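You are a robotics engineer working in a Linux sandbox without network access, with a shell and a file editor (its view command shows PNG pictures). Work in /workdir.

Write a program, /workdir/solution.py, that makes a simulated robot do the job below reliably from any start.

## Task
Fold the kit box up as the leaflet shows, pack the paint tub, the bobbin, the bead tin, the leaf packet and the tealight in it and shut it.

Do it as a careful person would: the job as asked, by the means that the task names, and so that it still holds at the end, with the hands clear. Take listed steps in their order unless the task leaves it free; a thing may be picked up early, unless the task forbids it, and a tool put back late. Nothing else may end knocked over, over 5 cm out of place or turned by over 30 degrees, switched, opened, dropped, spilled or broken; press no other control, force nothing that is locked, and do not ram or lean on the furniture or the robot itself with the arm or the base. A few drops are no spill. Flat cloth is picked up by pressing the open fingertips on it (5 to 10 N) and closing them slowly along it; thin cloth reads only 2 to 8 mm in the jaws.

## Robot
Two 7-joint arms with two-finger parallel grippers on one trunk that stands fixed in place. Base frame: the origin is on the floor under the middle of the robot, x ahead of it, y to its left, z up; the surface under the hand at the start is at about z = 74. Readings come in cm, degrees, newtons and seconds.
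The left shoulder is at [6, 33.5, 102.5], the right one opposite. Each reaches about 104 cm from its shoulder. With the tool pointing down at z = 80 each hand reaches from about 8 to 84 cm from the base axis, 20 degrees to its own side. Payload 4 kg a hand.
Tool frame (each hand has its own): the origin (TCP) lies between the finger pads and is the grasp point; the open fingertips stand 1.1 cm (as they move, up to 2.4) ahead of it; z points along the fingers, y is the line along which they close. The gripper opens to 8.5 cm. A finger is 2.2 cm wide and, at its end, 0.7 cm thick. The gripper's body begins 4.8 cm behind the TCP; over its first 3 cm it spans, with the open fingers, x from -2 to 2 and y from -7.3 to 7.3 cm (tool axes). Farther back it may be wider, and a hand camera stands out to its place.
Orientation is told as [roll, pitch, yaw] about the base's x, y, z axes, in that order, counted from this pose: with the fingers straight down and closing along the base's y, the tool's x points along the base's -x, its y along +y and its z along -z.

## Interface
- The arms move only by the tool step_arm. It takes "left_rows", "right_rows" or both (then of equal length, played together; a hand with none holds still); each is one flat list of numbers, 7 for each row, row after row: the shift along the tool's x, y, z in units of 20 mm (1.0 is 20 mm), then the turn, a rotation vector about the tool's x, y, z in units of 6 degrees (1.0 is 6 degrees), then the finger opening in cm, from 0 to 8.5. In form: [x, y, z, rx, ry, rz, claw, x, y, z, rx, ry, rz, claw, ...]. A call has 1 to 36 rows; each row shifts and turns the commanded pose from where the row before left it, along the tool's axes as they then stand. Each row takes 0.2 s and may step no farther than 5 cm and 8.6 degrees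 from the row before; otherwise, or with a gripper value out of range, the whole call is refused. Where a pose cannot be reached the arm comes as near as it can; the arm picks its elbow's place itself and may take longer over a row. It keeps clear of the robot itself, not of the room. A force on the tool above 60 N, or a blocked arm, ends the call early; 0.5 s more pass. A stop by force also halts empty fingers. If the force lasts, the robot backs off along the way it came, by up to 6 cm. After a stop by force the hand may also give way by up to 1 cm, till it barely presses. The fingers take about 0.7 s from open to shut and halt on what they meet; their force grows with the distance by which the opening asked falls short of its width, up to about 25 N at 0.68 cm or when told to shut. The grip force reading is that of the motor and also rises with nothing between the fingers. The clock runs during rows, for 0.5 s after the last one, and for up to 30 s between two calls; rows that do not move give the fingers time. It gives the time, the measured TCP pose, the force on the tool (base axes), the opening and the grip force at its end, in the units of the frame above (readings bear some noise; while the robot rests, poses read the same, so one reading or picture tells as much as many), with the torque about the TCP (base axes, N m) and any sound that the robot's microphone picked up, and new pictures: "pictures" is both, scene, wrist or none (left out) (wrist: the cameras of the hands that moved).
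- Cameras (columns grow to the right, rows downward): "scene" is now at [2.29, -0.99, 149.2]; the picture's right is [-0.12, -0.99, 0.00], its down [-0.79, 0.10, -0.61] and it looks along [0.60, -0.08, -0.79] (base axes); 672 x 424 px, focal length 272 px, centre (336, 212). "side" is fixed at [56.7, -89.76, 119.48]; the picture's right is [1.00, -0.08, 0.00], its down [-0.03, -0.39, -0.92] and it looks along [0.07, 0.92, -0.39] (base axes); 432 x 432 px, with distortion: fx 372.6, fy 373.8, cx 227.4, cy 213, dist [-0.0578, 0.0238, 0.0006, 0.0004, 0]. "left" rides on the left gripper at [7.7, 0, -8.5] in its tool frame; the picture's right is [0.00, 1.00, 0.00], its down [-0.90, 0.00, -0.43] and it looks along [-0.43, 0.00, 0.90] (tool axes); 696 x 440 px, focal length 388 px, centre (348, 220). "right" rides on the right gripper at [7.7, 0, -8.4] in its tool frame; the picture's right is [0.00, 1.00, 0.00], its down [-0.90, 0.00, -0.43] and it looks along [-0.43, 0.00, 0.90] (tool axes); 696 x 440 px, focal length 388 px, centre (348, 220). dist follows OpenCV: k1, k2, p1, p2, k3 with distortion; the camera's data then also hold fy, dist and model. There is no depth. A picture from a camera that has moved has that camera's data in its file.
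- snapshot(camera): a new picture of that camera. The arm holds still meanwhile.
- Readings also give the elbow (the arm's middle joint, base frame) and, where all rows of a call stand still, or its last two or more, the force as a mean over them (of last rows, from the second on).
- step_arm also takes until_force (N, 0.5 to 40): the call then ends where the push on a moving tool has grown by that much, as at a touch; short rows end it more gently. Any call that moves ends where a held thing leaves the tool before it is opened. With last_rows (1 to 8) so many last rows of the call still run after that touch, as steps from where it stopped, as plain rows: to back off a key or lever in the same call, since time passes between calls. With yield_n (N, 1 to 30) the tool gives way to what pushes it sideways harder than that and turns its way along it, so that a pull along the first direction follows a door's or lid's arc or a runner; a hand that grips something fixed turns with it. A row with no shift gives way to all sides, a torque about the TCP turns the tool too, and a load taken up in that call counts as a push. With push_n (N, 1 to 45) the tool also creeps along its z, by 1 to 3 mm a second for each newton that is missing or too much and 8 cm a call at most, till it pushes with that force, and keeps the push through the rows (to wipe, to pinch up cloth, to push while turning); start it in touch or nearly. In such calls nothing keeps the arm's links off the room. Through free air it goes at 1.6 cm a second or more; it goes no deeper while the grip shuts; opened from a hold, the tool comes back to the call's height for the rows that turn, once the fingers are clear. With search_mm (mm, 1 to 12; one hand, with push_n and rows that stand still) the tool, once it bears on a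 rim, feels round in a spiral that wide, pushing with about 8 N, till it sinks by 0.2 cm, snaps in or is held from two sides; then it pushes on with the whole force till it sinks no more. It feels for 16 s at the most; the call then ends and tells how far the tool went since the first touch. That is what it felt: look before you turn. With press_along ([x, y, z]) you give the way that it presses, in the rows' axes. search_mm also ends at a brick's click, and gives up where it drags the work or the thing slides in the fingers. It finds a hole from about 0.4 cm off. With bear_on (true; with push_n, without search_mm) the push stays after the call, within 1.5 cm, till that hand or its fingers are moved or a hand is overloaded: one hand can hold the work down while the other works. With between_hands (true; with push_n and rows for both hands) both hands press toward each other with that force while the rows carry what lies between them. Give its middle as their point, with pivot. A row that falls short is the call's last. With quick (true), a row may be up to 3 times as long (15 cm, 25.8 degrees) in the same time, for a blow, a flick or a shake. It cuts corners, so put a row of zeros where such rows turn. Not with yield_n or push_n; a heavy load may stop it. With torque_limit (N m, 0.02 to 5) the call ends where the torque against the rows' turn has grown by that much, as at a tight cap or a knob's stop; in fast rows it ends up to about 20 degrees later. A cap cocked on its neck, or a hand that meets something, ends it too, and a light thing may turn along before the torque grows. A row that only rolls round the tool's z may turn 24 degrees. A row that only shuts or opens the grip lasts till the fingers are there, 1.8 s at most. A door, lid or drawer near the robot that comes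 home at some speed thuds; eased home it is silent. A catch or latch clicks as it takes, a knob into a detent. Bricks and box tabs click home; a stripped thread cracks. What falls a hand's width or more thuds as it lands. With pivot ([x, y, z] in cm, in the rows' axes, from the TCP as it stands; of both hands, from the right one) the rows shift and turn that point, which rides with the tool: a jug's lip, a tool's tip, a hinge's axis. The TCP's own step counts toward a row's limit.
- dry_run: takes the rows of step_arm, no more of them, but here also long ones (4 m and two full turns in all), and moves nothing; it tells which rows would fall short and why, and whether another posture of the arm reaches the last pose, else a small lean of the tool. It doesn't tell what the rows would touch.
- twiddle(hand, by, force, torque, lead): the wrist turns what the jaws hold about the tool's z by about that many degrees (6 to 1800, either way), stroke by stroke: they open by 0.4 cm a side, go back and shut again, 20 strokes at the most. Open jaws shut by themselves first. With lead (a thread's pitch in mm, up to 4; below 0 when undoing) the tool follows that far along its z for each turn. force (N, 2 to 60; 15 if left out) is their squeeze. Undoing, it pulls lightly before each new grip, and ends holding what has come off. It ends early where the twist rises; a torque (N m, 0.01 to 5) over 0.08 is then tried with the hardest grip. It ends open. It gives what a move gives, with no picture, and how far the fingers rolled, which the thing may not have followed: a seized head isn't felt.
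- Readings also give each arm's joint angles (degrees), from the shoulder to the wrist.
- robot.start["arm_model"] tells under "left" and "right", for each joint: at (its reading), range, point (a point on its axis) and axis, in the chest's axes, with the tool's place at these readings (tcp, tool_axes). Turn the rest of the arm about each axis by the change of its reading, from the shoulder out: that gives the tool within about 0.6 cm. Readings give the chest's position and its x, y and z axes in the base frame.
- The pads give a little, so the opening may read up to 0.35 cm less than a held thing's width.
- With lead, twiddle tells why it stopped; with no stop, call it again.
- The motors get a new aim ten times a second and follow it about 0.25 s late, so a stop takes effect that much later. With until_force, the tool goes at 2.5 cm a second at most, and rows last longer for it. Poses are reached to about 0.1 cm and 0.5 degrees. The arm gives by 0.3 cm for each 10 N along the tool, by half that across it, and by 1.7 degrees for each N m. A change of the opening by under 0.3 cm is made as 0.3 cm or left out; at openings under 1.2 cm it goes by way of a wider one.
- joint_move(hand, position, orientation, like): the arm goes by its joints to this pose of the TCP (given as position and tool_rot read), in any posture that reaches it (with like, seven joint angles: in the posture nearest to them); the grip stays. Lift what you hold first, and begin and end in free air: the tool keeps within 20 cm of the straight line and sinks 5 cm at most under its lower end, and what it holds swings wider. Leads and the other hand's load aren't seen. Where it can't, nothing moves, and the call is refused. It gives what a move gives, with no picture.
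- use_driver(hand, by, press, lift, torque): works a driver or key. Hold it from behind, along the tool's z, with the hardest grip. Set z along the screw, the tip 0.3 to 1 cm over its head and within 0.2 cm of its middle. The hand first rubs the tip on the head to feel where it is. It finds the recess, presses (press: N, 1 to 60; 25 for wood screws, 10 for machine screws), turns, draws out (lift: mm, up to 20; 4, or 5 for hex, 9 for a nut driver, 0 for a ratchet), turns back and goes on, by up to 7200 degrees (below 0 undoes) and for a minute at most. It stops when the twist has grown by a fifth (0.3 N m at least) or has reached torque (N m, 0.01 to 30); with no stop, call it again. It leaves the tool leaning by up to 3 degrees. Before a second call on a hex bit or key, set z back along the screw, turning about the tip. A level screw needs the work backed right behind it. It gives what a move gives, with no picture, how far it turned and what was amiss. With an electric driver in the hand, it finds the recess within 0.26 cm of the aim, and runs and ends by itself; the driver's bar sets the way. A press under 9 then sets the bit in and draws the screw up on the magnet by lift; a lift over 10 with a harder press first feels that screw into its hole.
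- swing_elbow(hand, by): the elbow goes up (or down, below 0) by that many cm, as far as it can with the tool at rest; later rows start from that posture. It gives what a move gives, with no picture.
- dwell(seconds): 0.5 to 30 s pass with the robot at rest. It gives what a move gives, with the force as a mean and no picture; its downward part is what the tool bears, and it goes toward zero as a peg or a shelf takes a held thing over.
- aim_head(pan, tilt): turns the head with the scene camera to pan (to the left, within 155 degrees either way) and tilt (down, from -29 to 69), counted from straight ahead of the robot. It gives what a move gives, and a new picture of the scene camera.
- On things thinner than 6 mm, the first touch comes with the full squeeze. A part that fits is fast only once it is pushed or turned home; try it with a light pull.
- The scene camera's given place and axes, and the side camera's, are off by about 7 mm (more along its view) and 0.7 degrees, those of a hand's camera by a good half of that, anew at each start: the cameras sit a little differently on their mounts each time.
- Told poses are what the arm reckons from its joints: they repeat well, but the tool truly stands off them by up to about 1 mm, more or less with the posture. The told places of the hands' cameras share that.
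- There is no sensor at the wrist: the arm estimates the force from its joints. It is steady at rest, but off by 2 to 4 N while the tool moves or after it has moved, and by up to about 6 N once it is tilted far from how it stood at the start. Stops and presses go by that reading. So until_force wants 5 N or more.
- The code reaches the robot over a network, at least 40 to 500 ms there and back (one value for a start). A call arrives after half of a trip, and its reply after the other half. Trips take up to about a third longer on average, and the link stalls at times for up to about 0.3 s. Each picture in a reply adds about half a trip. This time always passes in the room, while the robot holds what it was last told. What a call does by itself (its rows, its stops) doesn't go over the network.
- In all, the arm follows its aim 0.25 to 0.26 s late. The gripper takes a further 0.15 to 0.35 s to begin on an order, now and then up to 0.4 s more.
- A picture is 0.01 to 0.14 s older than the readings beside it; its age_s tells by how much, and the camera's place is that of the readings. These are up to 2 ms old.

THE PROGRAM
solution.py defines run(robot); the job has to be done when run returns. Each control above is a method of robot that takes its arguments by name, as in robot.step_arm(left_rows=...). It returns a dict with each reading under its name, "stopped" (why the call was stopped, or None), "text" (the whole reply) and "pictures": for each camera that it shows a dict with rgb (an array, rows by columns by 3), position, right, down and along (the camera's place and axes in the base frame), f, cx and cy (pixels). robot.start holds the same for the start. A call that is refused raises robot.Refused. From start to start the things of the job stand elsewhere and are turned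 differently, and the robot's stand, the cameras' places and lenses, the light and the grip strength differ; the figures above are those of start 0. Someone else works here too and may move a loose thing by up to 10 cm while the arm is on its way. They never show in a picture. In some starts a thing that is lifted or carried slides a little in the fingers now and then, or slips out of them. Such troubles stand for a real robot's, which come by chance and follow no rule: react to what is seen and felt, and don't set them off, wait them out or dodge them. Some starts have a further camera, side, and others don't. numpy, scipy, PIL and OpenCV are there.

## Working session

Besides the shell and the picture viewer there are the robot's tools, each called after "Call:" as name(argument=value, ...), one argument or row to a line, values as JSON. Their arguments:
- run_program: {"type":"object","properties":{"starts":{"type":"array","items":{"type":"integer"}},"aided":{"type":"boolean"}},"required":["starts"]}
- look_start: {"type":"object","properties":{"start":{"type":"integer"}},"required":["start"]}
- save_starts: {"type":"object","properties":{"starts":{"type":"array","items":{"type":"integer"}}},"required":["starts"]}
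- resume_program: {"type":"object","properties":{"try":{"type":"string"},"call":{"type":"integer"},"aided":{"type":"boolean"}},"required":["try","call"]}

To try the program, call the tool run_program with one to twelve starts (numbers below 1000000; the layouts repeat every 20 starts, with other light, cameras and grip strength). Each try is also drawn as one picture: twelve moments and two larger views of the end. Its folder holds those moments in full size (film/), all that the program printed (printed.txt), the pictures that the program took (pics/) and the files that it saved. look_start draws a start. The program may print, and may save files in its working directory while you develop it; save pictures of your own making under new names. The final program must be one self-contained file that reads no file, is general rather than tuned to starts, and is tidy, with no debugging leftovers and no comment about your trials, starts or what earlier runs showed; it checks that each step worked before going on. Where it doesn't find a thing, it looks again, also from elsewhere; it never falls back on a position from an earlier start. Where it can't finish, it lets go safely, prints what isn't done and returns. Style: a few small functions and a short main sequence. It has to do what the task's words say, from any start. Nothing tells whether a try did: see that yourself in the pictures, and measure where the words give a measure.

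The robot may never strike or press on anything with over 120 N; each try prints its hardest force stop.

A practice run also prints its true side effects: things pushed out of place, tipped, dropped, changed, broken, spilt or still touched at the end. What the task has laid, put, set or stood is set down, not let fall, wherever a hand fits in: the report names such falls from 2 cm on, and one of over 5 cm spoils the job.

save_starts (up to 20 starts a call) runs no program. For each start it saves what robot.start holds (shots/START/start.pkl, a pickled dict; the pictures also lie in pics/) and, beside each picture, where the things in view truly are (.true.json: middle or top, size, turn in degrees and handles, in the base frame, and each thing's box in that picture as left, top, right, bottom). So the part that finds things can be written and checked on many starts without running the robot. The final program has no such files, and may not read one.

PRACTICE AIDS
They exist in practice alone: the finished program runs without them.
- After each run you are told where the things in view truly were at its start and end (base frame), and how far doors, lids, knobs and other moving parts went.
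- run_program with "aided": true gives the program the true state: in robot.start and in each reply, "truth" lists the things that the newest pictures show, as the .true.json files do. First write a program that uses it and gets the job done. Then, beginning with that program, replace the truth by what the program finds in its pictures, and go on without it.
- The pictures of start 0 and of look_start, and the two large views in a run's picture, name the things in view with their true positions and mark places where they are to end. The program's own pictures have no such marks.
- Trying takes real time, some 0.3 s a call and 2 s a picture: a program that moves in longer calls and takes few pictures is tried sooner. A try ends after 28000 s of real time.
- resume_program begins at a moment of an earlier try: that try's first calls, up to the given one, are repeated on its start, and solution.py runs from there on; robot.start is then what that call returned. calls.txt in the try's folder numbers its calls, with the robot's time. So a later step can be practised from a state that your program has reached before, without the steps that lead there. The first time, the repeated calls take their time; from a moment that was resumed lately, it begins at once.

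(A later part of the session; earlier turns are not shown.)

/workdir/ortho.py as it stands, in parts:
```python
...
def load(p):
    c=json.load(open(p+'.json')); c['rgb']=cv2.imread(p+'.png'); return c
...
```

```bash
cd /workdir && cat xlib.py && cat prim.py && cat lg.sh last.sh mk.sh
```

```text
import numpy as np, cv2
from scipy.spatial.transform import Rotation as Rot, Slerp
np.set_printoptions(precision=2,suppress=True,linewidth=200)
def log(*a):
    with open('log.txt','a') as f: print(*a,file=f)
R0=np.diag([-1.,1,-1])
def rpy(r=0,p=0,y=0): return Rot.from_euler('xyz',[r,p,y],degrees=True).as_matrix()@R0
def to_rpy(R): return Rot.from_matrix(R@R0).as_euler('xyz',degrees=True)
def ori(yaw=0,lx=0,ly=0):
    """tool turned by yaw about its own axis, then its body leaned toward +x by lx, +y by ly degrees"""
    return Rot.from_rotvec([-ly,lx,0],degrees=True).as_matrix()@rpy(0,0,yaw)
def tipz(w): return 1.1+np.sqrt(5.749**2-(w/2-0.55)**2)-4.4
def sd(a): return np.sin(np.radians(a))
def cd(a): return np.cos(np.radians(a))
SHORT={'left side':'LS','right side':'RS','left front ear':'LFE','right front ear':'RFE','left back ear':'LBE','right back ear':'RBE','front wall':'FW','wall top':'WT','inner wall':'IW','back wall':'BW','lid':'LID','left lid wing':'LW','right lid wing':'RW','lid flap':'FL'}
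class Arm:
    def __init__(s,name,o):
        s.n=name; s.sync(o); s.g=o[name+'_grip_width']; s.g=8.5 if s.g>8.3 else (0 if s.g<0.2 else s.g)
    def sync(s,o):
        s.p=np.array(o[s.n+'_position']); s.R=rpy(*o[s.n+'_tool_rot'])
    def row(s,p,R,g):
        r=list(s.R.T@(p-s.p)/2)+list(Rot.from_matrix(s.R.T@R).as_rotvec(degrees=True)/6)+[g]
        s.p,s.R,s.g=np.array(p),R,g
        return [float(x) for x in r]
    def plan(s,wps,v,w):
        p,R,g=s.p,s.R,s.g; out=[]
        for wp in wps:
            q,Q,h=wp[:3]; vv=wp[3] if len(wp)>3 else v
            rv=Rot.from_matrix(R.T@Q).as_rotvec()
            n=max(1,int(np.ceil(max(np.linalg.norm(q-p)/vv,np.degrees(np.linalg.norm(rv))/w)-1e-6)))
            off=np.array([0,0,tipz(h)]); a=p+R@off; b=q+Q@off
            for i in range(1,n+1):
                Ri=R@Rot.from_rotvec(rv*i/n).as_matrix()
                out.append((a+(b-a)*i/n-Ri@off,Ri,h))
            p,R,g=q,Q,h
        return out
class X:
    def __init__(s,robot,org=None):
        s.r=robot; s.o=robot.start; s.L=Arm('left',s.o); s.R=Arm('right',s.o)
        s.n=0; s.T={}; s.note(s.o)
        s.org=np.array(org if org is not None else s.T['kit box']['centre'][:2]+[74.0]); s.B=np.eye(3)
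    def note(s,o):
        for t in o.get('truth',[]) if isinstance(o.get('truth',[]),list) else o['truth']['things']: s.T[t['name']]=t
    def rebase(s):
        b=s.T['kit box']; s.org=np.array(b['centre'][:2]+[74.0]); s.B=Rot.from_euler('z',b['yaw']+90,degrees=True).as_matrix()
    def tip(s,x,y,z,R,g=0,v=None,off=(0,0,0)):
        R=s.B@R
        p=s.org+s.B@np.array([x,y,z])-R@(np.array([0,0,tipz(g)])+np.array(off))
        return (p,R,g) if v is None else (p,R,g,v)
    def state(s,tag='',hands='lr'):
        o=s.o; t=o.get('truth',[])
        d={SHORT[q['name'][8:]]:q['now'] for q in t if 'now' in q}; old=s.__dict__.setdefault('ang',{})
        ch=[k for k in SHORT.values() if k in d and abs(d[k]-old.get(k,0))>0.9]
        a=' '.join(f"{k}={d[k]:.0f}" for k in ch); old.update({k:d[k] for k in ch})
        f=lambda v,n=2:','.join(f'{c:.{n}f}' for c in v)
        b=''.join(f"box({f(np.array(q['centre'])-s.org,1)}) y{q['yaw']+90:.0f}"+(f" tilt{q['tilt']}" if q['tilt'] else '') for q in t if q['name']=='kit box')
        h=''
        for A in (s.L,s.R):
            if A.n[0] not in hands: continue
            R=rpy(*o[A.n+'_tool_rot']); p=np.array(o[A.n+'_position']); g=o[A.n+'_grip_width']
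            e=np.linalg.norm(p-A.p)
            h+=f" {A.n[0].upper()}({f(s.B.T@(p+R@[0,0,tipz(g)]-s.org))})"+(f" e({f(p-A.p,1)})" if e>0.25 else '')+f" F({f(o[A.n+'_contact_force'],1)})"+(f" g{g}" if g>0.01 else '')
        ex=[l[:200] for l in o['text'].split('\n') if not l.startswith(('t:','left_','right_','chest','head','truth','right joints','left joints','stopped'))]
        log(f"[{tag}] #{s.n}{h} | {a} {b} {(o['stopped'] or '')[:70]} {ex or ''}")
    def go(s,L=None,R=None,v=3.0,w=7.5,tag='',pics=None,quiet=False,**k):
        pl={A:A.plan(wp if isinstance(wp,list) else [wp],v,w) for A,wp in ((s.L,L),(s.R,R)) if wp is not None}
        n=max(len(p) for p in pl.values())
        for i in range(0,n,36):
            rows={A.n+'_rows':sum((A.row(*p[min(j,len(p)-1)]) for j in range(i,min(n,i+36))),[]) for A,p in pl.items()}
            kk=dict(k)
            if pics and i+36>=n: kk['pictures']=pics
            s.o=s.r.step_arm(**rows,**kk); s.n+=1; s.note(s.o)
            if s.o['stopped']: break
        off=max(np.linalg.norm(np.array(s.o[A.n+'_position'])-A.p) for A in pl)
        if not quiet or (quiet!=2 and (off>0.5 or s.o["stopped"])): s.state(tag,''.join(A.n[0] for A in pl))
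        if 'out of reach' in s.o['text']:
            if quiet: s.state(tag,''.join(A.n[0] for A in pl))
            raise SystemExit('unreachable '+tag)
        if s.o['stopped']:
            for A in (s.L,s.R): A.sync(s.o)
        return s.o
    def snap(s,*cams,tag='snap'):
        for c in cams:
            o=s.r.snapshot(camera=c); s.note(o)
        if 'left_position' in o: s.o=o
        else: s.o=dict(s.o,truth=o.get('truth',[]))
        s.state(tag,''); return o
    def wait(s,t=0.5,tag='wait'):
        s.o=s.r.dwell(seconds=t); s.n+=1; s.note(s.o); s.state(tag)
def lean(yaw,n,a): return ori(yaw,a*n[0],a*n[1])
def arm(x,h): return x.L if h=='L' else x.R
def up(x,h,z=14):
    A=arm(x,h); p=A.p.copy(); t=p+A.R@[0,0,tipz(A.g)]; p[2]+=max(0,74+z-t[2]); return (p,A.R,A.g)
def spin(x,h,yaw):
    """turn about the vertical to the given unwrapped yaw"""
    A=arm(x,h); y0=getattr(A,'yaw',0); n=int(abs(yaw-y0)//60)+1
    if yaw==y0: return []
    t=A.p+A.R@[0,0,tipz(A.g)]; A.yaw=yaw; out=[]
    for i in range(1,n+1):
        R=A.R@Rot.from_euler('z',-(yaw-y0)*i/n,degrees=True).as_matrix()
        out.append((A.p,R,A.g))
    return out
def turn(x,h,yaw):
    w=spin(x,h,yaw)
    if w: x.go(**{h:w},w=22,quiet=True)
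def hold(x,h,px,py,R):
    x.go(**{h:[up(x,h,9),x.tip(px,py,9,R),x.tip(px,py,1,R),x.tip(px,py,-0.8,R,0,0.4)]},tag='hold')
def lift(x,h,yaw,H,n,Lp,upto=50,g=4,tilt=7,bite=0.55):
    H=np.array(H,float); n=np.array(n,float); R=lean(yaw,n,tilt); off=(0,np.sign(R[:2,1]@n)*g/2,0)
    P=lambda r,z,v=None:x.tip(*(H+n*r),z,R,g,v,off)
    o=x.go(**{h:[up(x,h,9),P(Lp+0.8,9),P(Lp+0.8,0.6),P(Lp+0.8,-0.35,0.3)]},tag='table')
    z0=o[arm(x,h).n+'_position'][2]-P(0,0)[0][2]; log('z0',round(z0,2))
    x.go(**{h:[P(Lp+0.8,z0),P(Lp+0.1,z0-0.05)]+[P((Lp-bite)*cd(a),z0-0.05+(Lp-0.25)*sd(a)) for a in range(0,upto+1,5)]},v=0.3,tag='lift')
    x.go(**{h:[P(Lp*cd(upto)+1,Lp*sd(upto)),P(Lp+1.5,Lp*sd(upto))]},v=1,tag='let go')
def fold(x,h,yaw,H,n,Lp,upto,tilt=30,back=1.3):
    H=np.array(H,float); n=np.array(n,float); R=lean(yaw,n,tilt); off=(0,-np.sign(R[:2,1]@n)*0.7,0)
    Q=lambda r,z,v=None:x.tip(*(H+n*r),z,R,0,v,off); k=90-tilt
    def C(a):
        if a<k: return Q(Lp*cd(a)-back*cd(k),max(0.7,0.125+Lp*sd(a)-back*sd(k)))
        return Q((Lp-back)*cd(a),0.125+(Lp-back)*sd(a))
    x.go(**{h:[Q(Lp+2,5),Q(Lp+2,5),Q(Lp+1,0.8)]},v=1.5,quiet=True)
    x.go(**{h:[C(a) for a in np.linspace(20,upto,23)]+[C(upto)]*3},v=0.5,tag='fold')
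    x.go(**{h:[C(a) for a in np.linspace(upto,70,7)]+[Q(Lp*0.7+1,Lp+2)]},v=1,tag='release')
def ear(x,h,yaw,s,e,side=72,upto=140,r=4.2,hh=1.3):
    a=np.array([0,s*cd(side),sd(side)]); m=np.array([0,-s*sd(side),cd(side)]); H=np.array([e*6.85,s*9.65,0.125]); ex=np.array([e,0,0])
    R=ori(yaw,0,s*(90-side))
    def C(f,d=0,v=None):
        nn=np.array(ex*sd(f)-m*cd(f)); w=0.125+1.1*abs(nn@R[:,0])+0.8*abs(nn@R[:,1])
        return x.tip(*(H+a*(hh+d)+r*(ex*cd(f)+m*sd(f))+nn*w),R,0,v)
    x.go(**{h:[up(x,h,8),C(-20,6),C(-20,0.5)]},quiet=True)
    x.go(**{h:[C(f) for f in np.linspace(-5,upto,16)]},v=1,tag='ear')
    x.go(**{h:[C(f) for f in np.linspace(upto,70,6)]+[C(65,6)]},v=2,tag='release')
def bear(x,h,px,py,R,n=24,dx=-0.4):
    x.go(**{h:[up(x,h,9),x.tip(px,py,9,R),x.tip(px,py,0.6,R)]},quiet=True)
    x.go(**{h:[x.tip(px+dx,py,0.3,R)]*4},push_n=n,bear_on=True,press_along=list(R.T@[0,0,-1.]),tag='bear'); arm(x,h).sync(x.o)
def rot(axis,deg): return Rot.from_rotvec(np.array(axis,float)*deg,degrees=True).as_matrix()
def walk(x,h,yaw,H,n,Lp,sig,upto=50,bite=0.7,g=4,rise=1.4,dl=6,out=0,verbose=False):
    """tool y along the hinge; sig: +1 -> the body rolls toward e=z x n (finger 2 is on that side)"""
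    A=arm(x,h); H=np.array([*H,0.]); n=np.array([*n,0.]); Z=np.array([0,0,1.]); e=np.cross(Z,n)*sig; R0=ori(yaw)
    sx=-np.sign(R0[:,0]@n); sy=np.sign(R0[:,1]@e); rho=np.degrees(np.arcsin((rise-0.15)/(g+0.7))); dep=g*np.tan(np.radians(rho))
    def P(r,z,d,ro=0,second=False,t=0,v=None):
        R=rot(np.cross(Z,n),t)@rot(np.cross(Z,e),ro)@rot(np.cross(e,n),d)@R0
        off=(sx*1.1,sy*g/2,-dep) if second else (sx*1.1,-sy*g/2,0)
        return x.tip(*(H+n*r+Z*z+e*(g/2 if second else -g/2)),R,g,v,off)
    x.go(**{h:[up(x,h,9),P(Lp+1,9,dl),P(Lp+1,0.5,dl)]},quiet=True)
    x.go(**{h:P(Lp+1,-0.5,dl,v=0.2)},until_force=5,quiet=2); pos=lambda:np.array(x.o[A.n+'_position'])
    z0=pos()[2]-P(0,0,dl)[0][2]
    x.go(**{h:[P(Lp+1,z0,dl),P(Lp-1.5,z0,dl,v=0.2)]},until_force=5,quiet=2)
    r0=Lp+(pos()-P(Lp,0,dl)[0])@(x.B@n); log(f'z0={z0:.2f} r0={r0:.2f}')
    C=lambda a,*k,**kk:P((r0-bite)*cd(a),z0+(r0-bite*0.7)*sd(a),*k,**kk); a0=np.degrees(np.arcsin(rise/Lp))
    x.go(**{h:[C(0,dl)]*2+[C(a0*q,dl,rho*max(0,1.25*q-0.25)) for q in np.linspace(0,1,6)[1:]]},v=0.5,tag='lift',quiet=not verbose and 2)
    x.go(**{h:[C(a0,dl/2,rho),C(a0,0,rho),C(a0,-dl/2,rho,True)]},tag='yaw',quiet=not verbose and 2)
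    aa=np.linspace(a0,upto,13)[1:]; w=[C(a,np.interp(a,[a0,(a0+upto)/2,upto],[-dl/2,-dl/2,0]),np.interp(a,[a0,(a0+upto)/2],[rho,0]),True,np.interp(a,[a0,upto],[0,out])) for a in aa]
    for i in (range(0,12,3) if verbose else [0]): x.go(**{h:w[i:i+3] if verbose else w},v=1,tag='arc')
    x.go(**{h:[P(r0+1,r0*sd(upto),0,0,True),P(r0+1.5,r0*sd(upto),0,0,True)]},v=1.5,tag='off')
def pry(x,h,yaw,H,n,Lp,upto=50,bite=0.8,zh=0,verbose=False):
    A=arm(x,h); H=np.array([*H,0.]); n=np.array([*n,0.]); Z=np.array([0,0,1.]); R=ori(yaw); off=(-round(R[:,0]@n)*1.1,-round(R[:,1]@n)*0.7,0)
    P=lambda r,z,v=None:x.tip(*(H+n*r+Z*z),R,0,v,off); pos=lambda:np.array(x.o[A.n+'_position'])
    x.go(**{h:[P(Lp-0.5,7),P(Lp+0.6,2),P(Lp+0.6,0.6)]},quiet=True)
    x.go(**{h:P(Lp+0.6,-0.5,0.2)},until_force=5,quiet=2); z0=pos()[2]-P(0,0)[0][2]
    x.go(**{h:[P(Lp-1.5,z0,0.2)]},until_force=7,quiet=2)
    r0=Lp+(pos()-P(Lp,0)[0])@(x.B@n); log(f'z0={z0:.2f} r0={r0:.2f}')
    C=lambda a:P(r0-Lp+(Lp-bite)*cd(a),z0+(Lp-bite)*sd(a)+zh*min(1,a/20))
    w=[C(0)]+[C(a) for a in np.linspace(0,upto,15)]
    for i in (range(0,16,4) if verbose else [0]): x.go(**{h:w[i:i+4] if verbose else w},v=0.5,tag='pry')
    x.go(**{h:[P(Lp*cd(upto)+1,Lp*sd(upto)+zh+0.5),P(Lp+0.5,Lp*sd(upto)-0.5)]},v=1.5,tag='off')
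def chain(fw,psi,r):
    c=np.array([-7.15,0.125])+4.85*np.array([-cd(fw),sd(fw)])
    wt=max(min(psi*0.75,90),psi-90)
    c=c+0.75*np.array([-cd(fw+wt),sd(fw+wt)]); a=fw+psi
    return c+r*np.array([-cd(a),sd(a)])+0.125*np.array([-sd(a),-cd(a)])
def fold2(x,h,yaw,H,n,Lp,upto,back=0.95,deep=1.0,verbose=False,tilt=30,dwell=0):
    H=np.array(H,float); n=np.array(n,float)
    def Q(r,z,t=tilt,v=None):
        R=lean(yaw,n,t); return x.tip(*(H+n*r),z,R,0,v,(0,-np.sign(R[:2,1]@n)*0.7,0))
    k=90-tilt; r=Lp-back
    def C(a,d=0):
        if a<k: return Q((Lp-0.2)*cd(a)-back*cd(k),max(0.75,0.125+(Lp-0.2)*sd(a)-back*sd(k)))
        return Q(r*cd(a)+0.125*sd(a),0.125+r*sd(a)-0.125*cd(a)-d,min(tilt,180-a))
    x.go(**{h:[Q(Lp+2,5),Q(Lp+2,5),Q(Lp+1,0.8)]},v=1.5,quiet=True)
    x.go(**{h:[C(a) for a in np.linspace(15,135,21)]},v=0.5,tag='fold')
    w=[C(a,deep*(a-135)/(upto-135)) for a in np.linspace(135,upto,9)[1:]]
    for i in (range(0,8,2) if verbose else [0]): x.go(**{h:w[i:i+2] if verbose else w},v=0.5,tag='over')
    if dwell: x.wait(dwell)
    x.go(**{h:[C(a) for a in np.linspace(upto,80,8)]+[Q(Lp*0.5+1,Lp+2)]},v=1,tag='release')
def ear2(x,h,yaw,s,e,side=84,start=-70,upto=140,r=4.2,hh=1.5):
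    a=np.array([0,s*cd(side),sd(side)]); m=np.array([0,-s*sd(side),cd(side)]); H=np.array([e*6.85,s*9.65,0.125]); ex=np.array([e,0,0])
    R=ori(yaw,0,s*10)
    def C(f,d=0,v=None):
        nn=np.array(ex*sd(f)-m*cd(f)); w=0.125+1.1*abs(nn@R[:,0])+0.8*abs(nn@R[:,1])
        return x.tip(*(H+a*(hh+d)+r*(ex*cd(f)+m*sd(f))+nn*w),R,0,v)
    x.go(**{h:[up(x,h,8),C(start,6),C(start,0.5)]},quiet=True)
    x.go(**{h:[C(f) for f in np.linspace(start,upto,22)]},v=1,tag='ear')
    x.go(**{h:[C(f) for f in np.linspace(upto,70,6)]+[C(65,6)]},v=2,tag='release')
def unbear(x,h,z=10):
    x.go(**{h:up(x,h,z+1.5)},quiet=2); arm(x,h).sync(x.o)
def fold3(x,h,yaw,H,n,Lp,upto,back=0.75,tilt=33,hold=6,first=132):
    A=arm(x,h); H=np.array([*H,0.]); n=np.array([*n,0.]); Z=np.array([0,0,1.]); R=lean(yaw,n,tilt); off=(0,-np.sign(R[:,1]@n)*0.7,0)
    Q=lambda r,z,v=None:x.tip(*(H+n*r+Z*z),R,0,v,off); k=90-tilt; r=Lp-back
    def C(a):
        if a<k: return Q((Lp-0.1)*cd(a)-back*cd(k),max(0.85,0.125+(Lp-0.1)*sd(a)-back*sd(k)))
        return Q(r*cd(a)+0.125*sd(a),0.125+r*sd(a)-0.125*cd(a))
    def seen():
        d=x.B.T@(np.array(x.o[A.n+'_position'])-Q(0,0.125)[0]); u,w=d@n,d[2]
        return np.degrees(np.arctan2(w,u)+np.arcsin(0.125/np.hypot(u,w))),np.hypot(u,w)
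    x.go(**{h:[Q(Lp+2,5),Q(Lp+2,5),Q(Lp+1,0.9)]},v=1.5,quiet=True)
    x.go(**{h:[C(a) for a in np.linspace(15,first,21)]},v=0.5,tag='fold'); log('seen %.1f r %.2f'%seen())
    err=np.zeros(3); t0=None
    for i in range(7):
        aim=min(upto,first+(i+1)*(upto-first)/2); p=C(aim)
        x.go(**{h:[(p[0]+err,p[1],0)]*2},v=0.3,tag='over'); log('seen %.1f r %.2f'%seen())
        err=A.p-np.array(x.o[A.n+'_position'])
        if aim==upto and seen()[0]>upto-0.7: break
    x.wait(hold); log('seen %.1f r %.2f'%seen())
    x.go(**{h:[C(a) for a in np.linspace(upto,80,8)]+[Q(Lp*0.5+1,Lp+2)]},v=1,tag='release')

def nudge(x,h,s,a,r=4.2):
    """set the side s (+1 left) to angle a: from inside if a<88 else from outside"""
    if a<88:
        R=ori(0); D=lambda a,r=r:x.tip(0,s*(9.65+r*cd(a)-0.125*sd(a)),0.125+r*sd(a),R,0,None,(0,s*0.7,0))
        x.go(**{h:[up(x,h,8),D(108,8),D(108)]+[D(q) for q in np.linspace(100,a,5)]+[D(95),D(95,8)]},v=1.5,tag='out')
    else:
        R=ori(0,0,s*20); C=lambda a,r=r:x.tip(0,s*(9.65+r*cd(a)+0.125*sd(a)),0.125+r*sd(a),R,0,None,(0,-s*0.7,0))
        x.go(**{h:[up(x,h,8),C(55,9),C(58)]+[C(q) for q in np.linspace(70,a,6)]+[C(a)]*3+[C(75),C(70,8)]},v=1.5,tag='in')
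def front_up(x,h,Y,psi_end=75):
    pry(x,h,0,(-12,Y),(-1,0),5.4,50,zh=0.5); x.rebase()
    P=lambda X_,z,v=None:x.tip(X_,Y,z,ori(0),0,v,(-1.1,0,0))
    x.go(**{h:[P(-18.5,3),P(-18.5,0.3),P(-16.7,0.3,0.5)]},quiet=2)
    def E(fw,psi,d=1.2):
        e=chain(fw,psi,4.65); return P(e[0]+0.4,e[1]-d)
    x.go(**{h:[E(2,20),E(5,27),E(9,33),E(14,38),E(20,40)]+[E(a,40,np.interp(a,[35,55],[1.2,1.6])) for a in range(25,61,5)]+[P(*chain(a,40,2.9)) for a in range(65,96,5)]},v=1,tag='up90')
    x.go(**{h:[P(*chain(92,q,np.interp(q,[40,70],[2.9,3.6]))) for q in range(45,psi_end+1,5)]},v=0.5,tag='pre-roll'); x.wait(2)
    x.go(**{h:[P(*chain(92,40,3.4)),P(*chain(70,35,3.4)),P(*chain(40,20,3.4)),P(-17,11)]},v=1.5,tag='release')
def roll(x,h,Y,yaw,g=3.4):
    R=ori(yaw); sg=np.sign(R[0,1])
    P=lambda X_,z,g=g,o=0.7:x.tip(X_,Y,z,R,g,None,(0,sg*(g/2+o),0))
    x.go(**{h:[P(-15,11),P(-15,11),P(-14,7.5)]},quiet=True)
    x.go(**{h:[P(*chain(a,35,2.9)) for a in range(45,96,5)]},v=1,tag='up90')
    for qs in ((40,45,50,55,60),(65,70,75),(80,85,90)):
        x.go(**{h:[P(*chain(92,q,np.interp(q,[40,70],[2.9,3.4]))) for q in qs]},v=0.5,tag=f'roll{qs[-1]}')
    for z in (4.6,3.9,3.0,2.0):
        x.go(**{h:P(-7.3+g,z,g,0)},v=0.3,tag=f'z{z}')
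    for q in (2.7,2.0,1.4,0.8,0):
        x.go(**{h:[P(-7.3+max(q,0.9)/2+q/2,2.0,q,0)]*3},tag=f'g{q}')
def roll2(x,h,Y,yaw,r0=3.9,r1=2.6,t0=5):
    sg=np.sign(ori(yaw)[0,1]); g0=-6.47+r0+7.95
    def P(c,g,o=0,t=t0): return x.tip(c[0],Y,c[1],ori(yaw,-t),g,None,(0,sg*(g/2+o),0))
    x.go(**{h:[P((-15,11),g0),P((-15,11),g0),P((-14,7.5),g0,0.7)]},quiet=True)
    x.go(**{h:[P(chain(a,35,2.9),g0,0.7) for a in range(45,96,5)]},v=1,tag='up90')
    x.go(**{h:[P(chain(92,q,np.interp(q,[40,90],[2.9,r0+0.6])),g0,0.7) for q in range(40,91,5)]},v=0.5,tag='roll90')
    def C(th):
        r=np.interp(th,[0,90],[r1,r0]); c=np.array([-6.47+r*sd(th)+0.125*cd(th),5.29-r*cd(th)+0.125*sd(th)])
        return P(c,c[0]+np.interp(th,[40,70],[7.35,7.95]),0,np.interp(th,[20,60],[0,t0]))
    for th in (80,70,60,50,40,30,20,10,0):
        x.go(**{h:[C(th+5),C(th),C(th)]},v=0.5,tag=f'th{th}')
    p=C(0)
    x.go(**{h:[(p[0],p[1],0)]*3},tag='shut')
    x.go(**{h:[(p[0]-[0,0,1.5],p[1],0)]},v=0.2,tag='down')
def roll3(x,h,Y,yaw,g0=4.3):
    sg=np.sign(ori(yaw)[0,1])
    def P(c,g=g0,o=0,t=0): return x.tip(c[0],Y,c[1],ori(yaw,-t),g,None,(0,sg*(g/2+o),0))
    x.go(**{h:[P((-15,11)),P((-15,11)),P((-14,7.5),o=0.7)]},quiet=True)
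    x.go(**{h:[P(chain(a,35,2.9),o=0.7) for a in range(45,96,5)]+[P(chain(92,q,np.interp(q,[40,90],[2.9,3.7])),o=0.7) for q in range(40,91,5)]},v=1,tag='roll90')
    x.go(**{h:[P((-3.6,4.0))]},v=0.3,tag='z4')
    x.go(**{h:[P((-3.4,2.0))]},v=0.3,tag='z2')
    x.go(**{h:[P((-3.2,0.3))]},v=0.3,tag='z0')
    for g in (3.6,3.0,2.5,2.0,1.5,1.0,0):
        x.go(**{h:[P((-7.35+max(g,1.0)/2+g/2,np.interp(g,[1,3],[0.45,0.3])),g)]*3},tag=f'g{g}')
def roll4(x,h,Y,yaw,r=4.0):
    sg=np.sign(ori(yaw)[0,1]); g0=-6.45+r+7.95
    def P(c,g,o=0,t=0): return x.tip(c[0],Y,c[1],ori(yaw,-t),g,None,(0,sg*(g/2+o),0))
    x.go(**{h:[P((-15,11),g0),P((-15,11),g0),P((-14,7.5),g0,0.7)]},quiet=True)
    x.go(**{h:[P(chain(a,35,2.9),g0,0.7) for a in range(45,96,5)]+[P(chain(92,q,np.interp(q,[40,85],[2.9,r+0.6])),g0,0.7) for q in range(40,86,5)]},v=1,tag='roll90')
    def C(th):
        c=np.array([-6.42+r*sd(th)+0.125*cd(th),np.interp(th,[50,90],[4.75,5.1])-r*cd(th)+0.125*sd(th)])
        return P(c,c[0]+np.interp(th,[40,70],[7.35,7.95]))
    x.go(**{h:[C(th) for th in range(88,50,-4)]},v=0.5,tag='th52')
    x.go(**{h:[C(th) for th in range(48,19,-4)]},v=0.5,tag='th20')
    def W(t,gg): return x.tip(-7.3,Y,4.9-r+0.3,ori(yaw,-t),0,None,(0,-sg*gg/2,0))
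    x.go(**{h:[W(0,2.0)]*3},tag='shut')
    for i in range(3):
        for t in (6,-3):
            g=x.o[arm(x,h).n+'_grip_width']; x.go(**{h:[W(t,g)]*2},w=1.5,tag=f't{t}')
def drag(x,h,yaw,dx,Y=0):
    R=ori(yaw); T=x.tip
    x.go(**{h:[up(x,h,9),T(-6.78,Y,9,R,4),T(-6.78,Y,9,R,4),T(-6.78,Y,2,R,4),T(-6.78,Y,2,R,0),T(-6.78,Y,2,R,0)]},v=2,tag='pinch')
    x.go(**{h:[T(-6.78+dx,Y,2,R,0)]},v=1,tag='drag')
    x.go(**{h:[T(-6.78+dx,Y,2,R,4)]*2+[T(-6.78+dx,Y,9,R,4)]},tag='free'); x.rebase()
def back_up(x,h,Y):
    pry(x,h,0,(7.15,Y),(1,0),22.25,36,bite=0.6,verbose=True); x.rebase()
def foldv(x,h,yaw,H,n,Lp,upto,back=0.85,hold=5,bite=0.4):
    """vertical tool, side face"""
    H=np.array([*H,0.]); n=np.array([*n,0.]); Z=np.array([0,0,1.]); R=ori(yaw); off=(-round(R[:,0]@n)*1.1,0,0)
    Q=lambda r,z,v=None:x.tip(*(H+n*r+Z*z),R,0,v,off); r=Lp-back
    def C(a):
        if a<90:
            b=np.interp(a,[40,80],[bite,0]); return Q((Lp-b)*cd(a)+0.125*sd(a),max(0.25,0.125+(Lp-b)*sd(a)-back))
        return Q(r*cd(a)+0.125*sd(a),0.125+r*sd(a)-0.125*cd(a))
    x.go(**{h:[Q(Lp+0.6,0.25)]},v=1.5,quiet=True)
    x.go(**{h:[C(14)]*2+[C(a) for a in np.linspace(15,90,16)]},v=0.5,tag='fold')
    x.go(**{h:[C(a) for a in np.linspace(95,upto,12)]},v=0.5,tag='over'); x.wait(hold)
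    x.go(**{h:[C(a) for a in np.linspace(upto,90,8)]+[Q(1.5,Lp),Q(1.5,Lp+3)]},v=1,tag='release')
def tilt_pose(x,t,g,dx=0,Y=-3,lift=0,depth=2.6,ly=-45):
    """hand on the front wall with the tray tilted by t about the back hinge"""
    Q=rot([0,1,0],t); B=np.array([7.15,0,0.0]); R=ori(-90,0,ly)
    p=np.array([-6.78,Y,depth])+lift*-R[:,2]
    return x.tip(*(B+Q@(p-B)+[dx,0,0]),Q@R,g)
def lid_pt(b,l,u):
    a=b+l; return np.array([7.15,0.125])+4.95*np.array([cd(b),sd(b)])+u*np.array([cd(a),sd(a)])+0.125*np.array([sd(a),-cd(a)])
def back_pry(x,h,yaw,s,upto=56,r=4.3,bite=1.1):
    A=arm(x,h); pos=lambda:np.array(x.o[A.n+'_position'])
    def P(b,y,z=0,v=None): return x.tip(7.15+r*cd(b),s*y,z+r*sd(b),ori(yaw,-b/3),0,v,(-1.1,0,0))
    x.go(**{h:[up(x,h,8),P(0,10.6,8),P(0,10.6,0.5)]},quiet=True)
    x.go(**{h:P(0,10.6,-0.5,0.2)},until_force=5,quiet=2); z0=pos()[2]-P(0,0)[0][2]
    x.go(**{h:[P(0,8.5,z0,0.2)]},until_force=7,quiet=2); y0=s*(x.B.T@(pos()-P(0,0)[0]))[1]; log(f'z0={z0:.2f} y0={y0:.2f}')
    x.go(**{h:[P(0,y0-bite,z0)]*2+[P(b,y0-bite,z0) for b in np.linspace(0,18,10)]},v=0.3,tag='bpry')
    x.go(**{h:[P(b,y0-bite,z0) for b in np.linspace(20,36,7)]},v=0.5,tag='bpry')
    x.go(**{h:[P(b,y0-bite,z0) for b in np.linspace(38,upto,7)]},v=0.5,tag='bpry',pics='scene')
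    x.go(**{h:[P(b,y0-bite,z0) for b in np.linspace(upto,35,5)]+[P(35,y0+1,z0),P(35,17,z0+1)]},v=1,tag='off')
def back_push(x,h,yaw,s,u=8.0):
    R=ori(yaw,0,s*58)
    def P(b,l=0,y=11.0,v=None):
        c=lid_pt(b,l,u); a=b+l; w=0.9*sd(a)+2.3*max(0,cd(a))
        return x.tip(c[0]+w*sd(a),s*y,max(1.3,c[1]-w*cd(a)),R,0,v)
    x.go(**{h:[x.tip(16,s*18,6,R),P(5,0,16),P(5)]},v=2,tag='under')
    x.go(**{h:[P(b,min(12,(b-5)/2)) for b in range(10,61,5)]},v=1,tag='b60',pics='scene')
    x.go(**{h:[P(b,12) for b in range(65,91,5)]+[P(90,25)]},v=1,tag='b90',pics='scene'); x.wait(2)
    x.go(**{h:[P(b) for b in range(90,29,-10)]+[P(30,0,17)]},v=1.5,tag='off',pics='scene')
def ear3(x,h,yaw,s,e,side=84,start=-50,upto=165,r=4.2,hh=1.8,hold=10):
    a=np.array([0,s*cd(side),sd(side)]); m=np.array([0,-s*sd(side),cd(side)]); H=np.array([e*6.85,s*9.65,0.125]); ex=np.array([e,0,0])
    R=ori(yaw,0,s*(90-side))
    def C(f,d=0,v=None):
        nn=np.array(ex*sd(f)-m*cd(f)); w=0.125+1.1*abs(nn@R[:,0])+0.8*abs(nn@R[:,1])
        return x.tip(*(H+a*(hh+d)+r*(ex*cd(f)+m*sd(f))+nn*w),R,0,v)
    x.go(**{h:[up(x,h,8),C(start,6),C(start,0.5)]},quiet=True)
    x.go(**{h:[C(f) for f in np.arange(start,upto+1,(upto-start)/int((upto-start)/10))]+[C(upto)]*hold},v=1,tag='ear',pics='wrist')
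    x.go(**{h:[C(f) for f in np.linspace(upto,75,7)]+[C(70,6)]},v=2,tag='release',pics='wrist')
def tip_tray(x,h,Y,bite=0.55):
    R=ori(0); B=np.array([7.15,0,0.125])
    def P(t,d): return x.tip(*(B+rot([0,1,0],t)@(np.array([-7.3+d,Y,2.2])-B)),R,0,None,(-1.1,0,0))
    x.go(**{h:[up(x,h,9),x.tip(-10,Y,9,R),P(0,-1.2),P(0,-1.2)]},quiet=True)
    x.go(**{h:[P(0,0),P(0,bite),P(0,bite)]+[P(t,bite) for t in range(2,21,2)]},v=0.5,tag='t20')
    x.go(**{h:[P(t,bite) for t in range(24,57,4)]},v=1,tag='t56',pics='scene')
    x.go(**{h:[P(t,bite) for t in range(60,93,4)]+[P(92,bite)]*10},v=1,tag='t92',pics='scene')
    x.go(**{h:[P(t,bite*0.6) for t in range(88,55,-4)]+[P(56,-1),P(56,-4)]},v=1,tag='off',pics='scene')
def flap_up(x,h,yaw,H,n,Lp,upto):
    pry(x,h,yaw,H,n,Lp,bite=0.7); foldv(x,h,yaw,H,n,Lp,upto,hold=3)
def lid_base(x):
    t=x.T['kit box lid']; a=np.array(t['axis']); x.B=np.array([[-a[1],-a[0],0],[a[0],-a[1],0],[0,0,1.]]); x.B[:2,:2]/=np.hypot(a[0],a[1])
    x.org=np.array(t['pivot'][:2]+[74.0])-x.B@[12.1,0,0]
def pinch_pose(x,t,g,s,yaw,dx=0,lift=0,depth=2.6):
    Q=rot([0,1,0],t); B=np.array([7.15,0,0.0]); R=ori(yaw,0,s*40)
    p=np.array([-6.78,s*3,depth])+lift*-R[:,2]
    return x.tip(*(B+Q@(p-B)+[dx,0,0]),Q@R,g)
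def shut(x,h,yaw,Y,bk=82):
    R=ori(yaw); off=(-round(R[0,0])*1.1,0,0)
    Q=lambda c,v=None:x.tip(c[0],Y,c[1],R,0,v,off)
    def C(b,l,d=0):
        if b+l<90: return Q(lid_pt(b,l,13.4)-[0,2.1])
        return Q(lid_pt(b,l,11.3)-[0,d])
    x.go(**{h:[Q((24.5,20)),C(22,0)]},quiet=True)
    x.go(**{h:[C(b,max(0,(b-45)/3)) for b in range(25,77,3)]},v=1,tag='a85',pics='scene')
    x.go(**{h:[C(min(bk,78+(l-15)/3),l) for l in range(15,56,5)]},v=1,tag='l55',pics='scene')
    for l in (65,72,79,86,92): x.go(**{h:C(bk,l)},v=0.5,tag=f'l{l}',pics='both' if l in (72,86) else None)
    for b,d in ((85,0.2),(88,0.4),(90,0.6),(92,0.9)): x.go(**{h:C(b,180-b,d)},v=0.2,tag=f'b{b}')
    x.go(**{h:up(x,h,14)},v=1,tag='up',pics='both'); x.wait(3)
def foldw(x,h,yaw,H,n,Lp,upto,back=0.85,hold=3,bite=0.4,out=0):
    H=np.array([*H,0.]); n=np.array([*n,0.]); Z=np.array([0,0,1.]); off=(-round(ori(yaw)[:,0]@n)*1.1,0,0)
    Q=lambda r,z,t=0:x.tip(*(H+n*r+Z*z),lean(yaw,n,t),0,None,off); r=Lp-back
    def C(a):
        if a<90:
            b=np.interp(a,[40,80],[bite,0]); return Q((Lp-b)*cd(a)+0.125*sd(a),max(0.25,0.125+(Lp-b)*sd(a)-back))
        return Q(r*cd(a)+0.125*sd(a),0.125+r*sd(a)-0.125*cd(a),np.interp(a,[90,130],[0,out]))
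    x.go(**{h:[Q(Lp+0.6,0.25)]},v=1.5,quiet=True)
    x.go(**{h:[C(14)]*2+[C(a) for a in np.linspace(15,90,16)]+[C(a) for a in np.arange(95,upto+1,5)]+[C(upto)]*int(hold*5)},v=0.5,tag='over')
    x.go(**{h:[C(a) for a in np.linspace(upto,90,8)]+[Q(2.5,Lp),Q(2.5,Lp+3)]},v=1,tag='release')
def flap_pt(al,ph,c,b=90):
    Hl=np.array([7.15+4.95*cd(b),0.125+4.95*sd(b)]); f=180-al+ph
    return Hl+13.3*np.array([-cd(al),sd(al)])+c*np.array([cd(f),sd(f)])+0.125*np.array([sd(f),-cd(f)])
def shutA(x,rest=57):
    T=x.tip; RL=ori(0,0,40)
    x.go(L=[T(-7.7,8,9,RL),T(-7.7,8,6.1,RL)],quiet=True)
    x.go(L=[T(-7.7,8,5.8,RL)]*4,push_n=12,bear_on=True,press_along=list(RL.T@[0,0,-1.]),tag='bear'); x.L.sync(x.o)
    R=ori(-180); off=(-1.1,0,0); Y=-3
    Q=lambda c,v=None:T(c[0],Y,c[1],R,0,v,(-round(R[0,0])*1.1,0,0))
    def C(b,l,d=0):
        if b+l<90: return Q(lid_pt(b,l,13.4)-[0,2.1])
        return Q(lid_pt(b,l,np.interp(b+l,[90,130],[11.3,9]))-[0,d])
    x.go(R=[Q((24.5,20)),C(22,0)],quiet=True)
    x.go(R=[C(b,max(0,(b-45)/3)) for b in range(25,77,3)]+[C(min(88,78+(l-15)/2),l) for l in range(15,56,5)],v=1,tag='l55',pics='both')
    x.go(L=[T(-9,10,7,RL),T(-11,10,12,RL)],quiet=2); x.L.sync(x.o)
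    RL=ori(0,0,22); F=lambda al,ph,c=2.4,d=(0,0),v=None:T(flap_pt(al,ph,c)[0]+d[0],2,flap_pt(al,ph,c)[1]+d[1],RL,0,v,(-1.1,0.7,0))
    x.go(L=[F(37,rest,d=(-3,2)),F(37,rest,d=(-0.5,1.5)),F(37,rest,v=0.5),F(32,rest+5,v=0.5)],tag='take',pics='both')
    B=lambda d,z,g=8:T(7.275+d,0,z,R,g,None,(-1.1,0,0))
    x.go(R=[up(x,'R',14),B(1.5,12),B(1.5,3.5),B(0,3.5)],v=2,tag='stop',pics='both')
    x.go(L=[F(al,ph) for al,ph in zip(np.linspace(32,22,9),np.linspace(rest+5,110,9))],v=0.5,tag='bend',pics='both')
    x.go(L=[F(al,90+al,d=(0.1,0)) for al in (21,19,17,15,13)],v=0.5,tag='enter',pics='both')
    x.go(L=[T(-6.15,2,5.3,RL,0,None,(-1.1,0.7,0)),T(-6.15,2,4.6,RL,0,None,(-1.1,0.7,0))],v=0.3,tag='rest',pics='both')
    RR=ori(-180,0,-15); P=lambda z:T(-2.8,-3,z,RR)
    x.go(R=[B(1.5,3.5),B(1.5,12),T(3,-3,12,RR),P(9),P(7.3)],v=2,tag='onlid',pics='both')
    x.go(L=[T(-8.5,3,7,RL),T(-12,9,12,RL)],tag='away')
    for z in (6.2,5.3,5.0): x.go(R=P(z),v=0.3,tag=f'z{z}',pics='scene')
    x.go(R=P(7),v=0.3,tag='up',pics='both'); x.go(R=P(18),v=1,tag='up',pics='both'); x.wait(10); x.snap('scene','side','right')
def shutB(x,rest=53,Y=4.5):
    T=x.tip; RL=ori(0,0,40)
    x.go(L=[T(-7.5,8.3,9,RL),T(-7.5,8.3,6.1,RL)],quiet=True)
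    x.go(L=[T(-7.5,8.3,5.8,RL)]*4,push_n=22,bear_on=True,press_along=list(RL.T@[0,0,-1.]),tag='bear'); x.L.sync(x.o)
    def Q(c,e=1,y=Y,t=15): return T(c[0],y,c[1],ori(-180,0,-t),0,None,(-e*1.1,-0.7*0,0))
    def C(b,l):
        if b+l<90: return Q(lid_pt(b,l,13.4)-[0,2.1],1,0)
        return Q(lid_pt(b,l,11.3)+[0,0.2],1,np.interp(b+l,[100,150],[0,Y]))
    x.go(R=[Q((24.5,20),1,0),C(22,0)],quiet=True)
    x.go(R=[C(b,max(0,(b-45)/3)) for b in range(25,77,3)]+[C(min(90,78+(l-15)/2),l) for l in range(15,61,5)],v=1,tag='l60',pics='both')
    r=flap_pt(25,rest,0); f=flap_pt(25,rest,2.0)
    x.go(R=[Q(r+[0,0.2],-1),Q(f+[0,0.2],-1)],v=0.7,tag='ridge',pics='both')
    x.go(R=[Q((-6.1,8.6),-1),Q((-5.3,7.7),-1)],v=0.4,tag='bend',pics='both')
    x.go(R=[Q((-5.4,6.6),-1)],v=0.4,tag='enter',pics='both')
    if x.o['right_contact_force'][2]>12: return
    x.go(R=[Q((-5.8,5.6),-1)],v=0.4,tag='enter',pics='both')
    x.go(R=[Q((-7,5.7),-1)]*5,v=0.4,tag='leave',pics='both'); x.wait(2)
    x.go(R=[Q((-7.5,11),-1),Q((-3.5,11),0,2),Q((-3.5,7.5),0,2)],tag='over',pics='scene')
    unbear(x,'L'); x.go(L=T(-9,14,14,RL),quiet=True)
    for z in (6.2,5.4,5.1): x.go(R=Q((-3.5,z),0,2),v=0.3,tag=f'z{z}',pics='scene')
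    x.go(R=Q((-3.5,7),0,2),v=0.3,tag='up',pics='both'); x.go(R=Q((-3.5,18),0,2),v=1,tag='up',pics='both'); x.wait(10); x.snap('scene','side','right')
#!/bin/bash
d=$(ls -d runs/*|tail -1); date +%T; grep -v seen $d/log.txt | sed 's/box(0.0,0.0,0.[12]) y-\?[01] //; s/L([^|]*R(/R(/' | cut -c1-${1:-190}; echo $d $(tail -1 $d/calls.txt)
#!/bin/bash
# montage of the last try's pictures after the start ones: last.sh [dir] [max]
d=${1:-$(ls -d runs/* | tail -1)}
python3 - "$d" "${2:-6}" <<'PY'
import sys,glob
from PIL import Image
fs=sorted(f for f in glob.glob(sys.argv[1]+'/pics/*.png') if '/000_' not in f)[-int(sys.argv[2]):]
W=Image.new('RGB',(696*2,440*((len(fs)+1)//2)))
for i,f in enumerate(fs): W.paste(Image.open(f),((i%2)*696,(i//2)*440))
W.save('v/a.png'); print([f.split('/')[-1] for f in fs])
PY
#!/bin/bash
cat xlib.py "$@" > solution.py; python3 -m py_compile solution.py
```

```bash
cd /workdir && ls runs/054_start9 && tail -8 runs/054_start9/calls.txt && head -12 runs/054_start9/calls.txt && cat runs/054_start9/log.txt | cut -c1-250 | tail -22 && cat tv1.py && python3 -c "
import pickle
s=pickle.load(open('shots/9/start.pkl','rb'))
print(s.keys()); print({k:(v.keys()) for k,v in s['pictures'].items()})
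" && cat shots/9/pics/*scene.true.json | head -c 3000
```

```text
calls.txt
film
film.png
log.txt
pics
printed.txt
solution.py
204 556.0 s step_arm
205 557.2 s step_arm
206 559.6 s step_arm
207 562.9 s step_arm
208 574.0 s dwell
209 574.4 s snapshot
210 574.8 s snapshot
211 575.3 s snapshot
1 3.9 s step_arm
2 7.1 s step_arm
3 8.7 s step_arm
4 10.7 s step_arm
5 12.6 s step_arm
6 14.5 s step_arm
7 17.2 s step_arm
8 21.4 s step_arm
9 23.0 s step_arm
10 25.8 s step_arm
11 31.4 s step_arm
12 32.8 s step_arm
[bear] #2 L(-7.47,8.18,5.13) e(0.0,-0.1,-0.7) F(-1.8,4.8,20.4) | LS=89 RS=89 LBE=92 FW=90 WT=86 BW=37 RW=88 FL=53 box(0.0,0.0,0.2) y-2  
[l60] #5 R(-1.62,4.39,10.99) F(0.6,-1.6,0.3) | BW=91 LID=59 LW=89 box(0.0,-0.1,0.2) y-2  
[ridge] #6 R(-7.94,4.41,10.08) F(1.0,0.1,-0.1) | LID=63 box(0.0,-0.1,0.2) y-2  
[bend] #7 R(-6.66,4.39,7.66) e(-0.3,-0.1,-0.0) F(-4.3,0.7,1.3) | LBE=89 BW=85 LID=74 FL=96 box(0.0,-0.1,0.1) y-2  
[enter] #8 R(-6.76,4.37,6.59) e(-0.3,-0.1,-0.0) F(-4.4,-0.3,0.4) | LID=78 FL=99 box(0.0,-0.1,0.1) y-2  
[enter] #9 R(-7.09,4.36,5.53) F(-2.3,1.6,0.8) | BW=86 LID=82 FL=93 box(0.0,-0.1,0.2) y-2  
[leave] #10 R(-8.15,4.39,5.69) F(0.2,-0.3,-0.2) |  box(0.0,-0.1,0.2) y-2  
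[wait] #11 L(-7.48,8.10,5.14) F(-1.3,2.0,21.4) R(-8.15,4.39,5.69) F(0.1,-0.2,-0.2) |  box(0.0,-0.1,0.2) y-2  
[over] #12 R(-3.54,1.90,7.48) F(0.3,0.8,0.6) |  box(0.0,-0.1,0.2) y-2  
[z6.2] #15 R(-3.58,1.84,6.22) F(0.1,0.2,0.9) | LID=88 FL=90 box(0.0,-0.1,0.1) y-2  
[z5.4] #16 R(-3.58,1.85,5.42) F(0.4,0.6,0.5) | LID=92 FL=88 box(0.0,-0.1,0.1) y-2  
[z5.1] #17 R(-3.52,1.84,5.14) F(-0.5,0.2,0.5) | BW=87 LID=93 FL=86 box(0.1,-0.1,0.1) y-2  
[up] #18 R(-3.57,1.83,6.96) F(0.4,-0.3,-1.8) | IW=93 box(0.1,-0.1,0.1) y-2  
[up] #19 R(-3.59,1.91,18.02) F(-0.7,-0.3,-0.6) |  box(0.1,-0.1,0.1) y-2  
[wait] #20 L(-8.94,13.97,13.97) F(0.1,-1.6,-0.7) R(-3.57,1.88,18.00) F(-0.5,-0.4,-1.0) |  box(0.1,-0.1,0.1) y-2  
[snap] #20 |  box(0.1,-0.1,0.1) y-2  
import pickle,json,glob,sys,time,numpy as np
from sol import *
np.set_printoptions(precision=2,suppress=True,linewidth=200)
class Fake:
    def __init__(s,st): s.start=st
    def snapshot(s,camera): return s.start
    def aim_head(s,**k): return s.start
for i in range(20):
    st=pickle.load(open(f'shots/{i}/start.pkl','rb')); d=json.load(open(f'shots/{i}/pics/000_scene.true.json')); d=d if isinstance(d,list) else d['things']
    c=[t for t in d if t['name']=='kit box'][0]['centre']
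    cell=Cell(Fake(st)); t=time.time()
    try: find_blank(cell)
    except Trouble as e: print(i,e); continue
    a=np.array([cell.box.x-c[0],cell.box.y-c[1],cell.box.yaw]); q0=cell.fit(cell.look('scene'),(0.4,))
    q=cell.fit(cell.look('scene','left','right'),(2.5,1.2,.6,.4),True)
    print(i,a,round(q0),np.array([cell.box.x-c[0],cell.box.y-c[1],cell.box.yaw]),round(q),round(time.time()-t,1))
dict_keys(['stopped', 'text', 't', 'left_position', 'left_tool_rot', 'left_contact_force', 'left_ft_torque', 'left_grip_width', 'left_finger_force', 'left_joint angles', 'left_elbow', 'right_position', 'right_tool_rot', 'right_contact_force', 'right_ft_torque', 'right_grip_width', 'right_finger_force', 'right_joint angles', 'right_elbow', 'chest position', 'chest axes', 'head pan, tilt', 'pictures', 'arm_model'])
{'scene': dict_keys(['position', 'right', 'down', 'along', 'f', 'cx', 'cy', 'age_s', 'rgb']), 'right': dict_keys(['position', 'right', 'down', 'along', 'f', 'cx', 'cy', 'age_s', 'rgb']), 'left': dict_keys(['position', 'right', 'down', 'along', 'f', 'cx', 'cy', 'age_s', 'rgb']), 'side': dict_keys(['position', 'right', 'down', 'along', 'f', 'cx', 'cy', 'fy', 'dist', 'model', 'age_s', 'rgb'])}
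{"time_s": 0.0, "things": [{"name": "kit box", "centre": [52.5, -18.0, 74.1], "size": [19.3, 14.3, 0.3], "yaw": -90.0, "tilt": 0, "foot_top_z": [74.0, 74.3], "box": [339, 184, 419, 233]}, {"name": "paint tub", "centre": [61.0, 16.0, 76.4], "size": [3.6, 3.6, 3.0], "yaw": -90.0, "tilt": 0, "foot_top_z": [74.9, 77.9], "box": [241, 177, 256, 194]}, {"name": "kit box inside", "top": [52.7, -18.0, 74.3], "size": [16.6, 10.6], "yaw": -90.0}, {"name": "bobbin", "centre": [61.0, 6.0, 76.1], "size": [4.0, 4.0, 2.4], "yaw": -90.0, "tilt": 0, "foot_top_z": [74.9, 77.3], "box": [278, 176, 294, 193]}, {"name": "bead tin", "centre": [53.5, 11.0, 76.0], "size": [4.6, 4.6, 2.2], "yaw": -90.0, "tilt": 0, "foot_top_z": [74.9, 77.1], "box": [257, 199, 276, 218]}, {"name": "leaf packet", "centre": [46.0, 16.0, 75.9], "size": [5.6, 3.6, 2.0], "yaw": -90.0, "tilt": 0, "foot_top_z": [74.9, 76.9], "box": [233, 226, 259, 244]}, {"name": "tealight", "centre": [46.0, 5.5, 76.4], "size": [3.8, 3.8, 3.0], "yaw": -90.0, "tilt": 0, "foot_top_z": [74.9, 77.9], "box": [281, 223, 297, 240]}, {"name": "kit box right side", "centre": [52.5, -30.1, 74.1], "moves": "turns", "axis": [-1.0, 0.0, 0.0], "pivot": [52.5, -27.7, 74.1], "now": 0.0, "shut_open": [90.0, 0.0], "box": [407, 183, 437, 226]}, {"name": "kit box right front ear", "centre": [42.8, -30.1, 74.1], "handles": [[40.5, -29.7, 74.1]], "moves": "turns", "axis": [0.0, 1.0, 0.0], "pivot": [45.7, -30.2, 74.1], "now": -0.0, "shut_open": [90.0, 0.0], "box": [419, 224, 440, 246]}, {"name": "goods work board", "centre": [53.5, 11.0, 74.4], "size": [20.0, 24.0, 0.9], "yaw": -90.0, "tilt": 0, "foot_top_z": [74.0, 74.9], "box": [225, 174, 308, 256]}, {"name": "kit box front wall", "centre": [42.9, -18.0, 74.1], "moves": "turns", "axis": [0.0, 1.0, 0.0], "pivot":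 [45.4, -18.0, 74.1], "now": -0.0, "shut_open": [90.0, 0.0], "box": [344, 227, 424, 251]}, {"name": "kit box wall top", "centre": [40.1, -18.0, 74.1], "moves": "turns", "axis": [0.0, 1.0, 0.0], "pivot": [40.5, -18.0, 74.1], "now": -0.0, "shut_open": [90.0, 0.0], "box": [348, 244, 423, 252]}, {"name": "kit box inner wall", "centre": [37.4, -18.0, 74.1], "handles": [[35.8, -18.0, 74.1]], "moves": "turns", "axis": [0.0, 1.0, 0.0], "pivot": [39.8, -18.0, 74.1], "now": -0.0, "shut_open": [90.0, 0.0], "box": [348, 246, 426, 270]}, {"name": "kit box right back ear", "centre": [62.1, -30.1, 74.1], "handles": [[64.2, -29.7, 74.1]], "moves": "turns", "axis": [0.0, -1.0, 0.0], "pivot": [59.4, -30.2, 74.1], "now": 0.0, "shut_open": [90.0, 0.0], "box": [404, 169, 423, 185]}, {"name": "kit box back wall", "centre": [62.2, -18.0, 74.1], "moves": "turns", "axis": [0.0, -1.0, 0.0], "pivot": [59.7, -18.0, 74.1], "now": -0.0, "shut_open": [90.0, 0.0], "box": [337, 170, 406, 189]}, {"name": "kit box left side", "centre": [52.5, -5.9, 74.1], "moves": "turns", "axis": [1.0, 0.0, 0.0], "pivot": [52.5, -8.3, 74.1], "now": 0.0, "shut_open": [90.0, 0.0], "box": [321, 189, 344, 234]}]}
```

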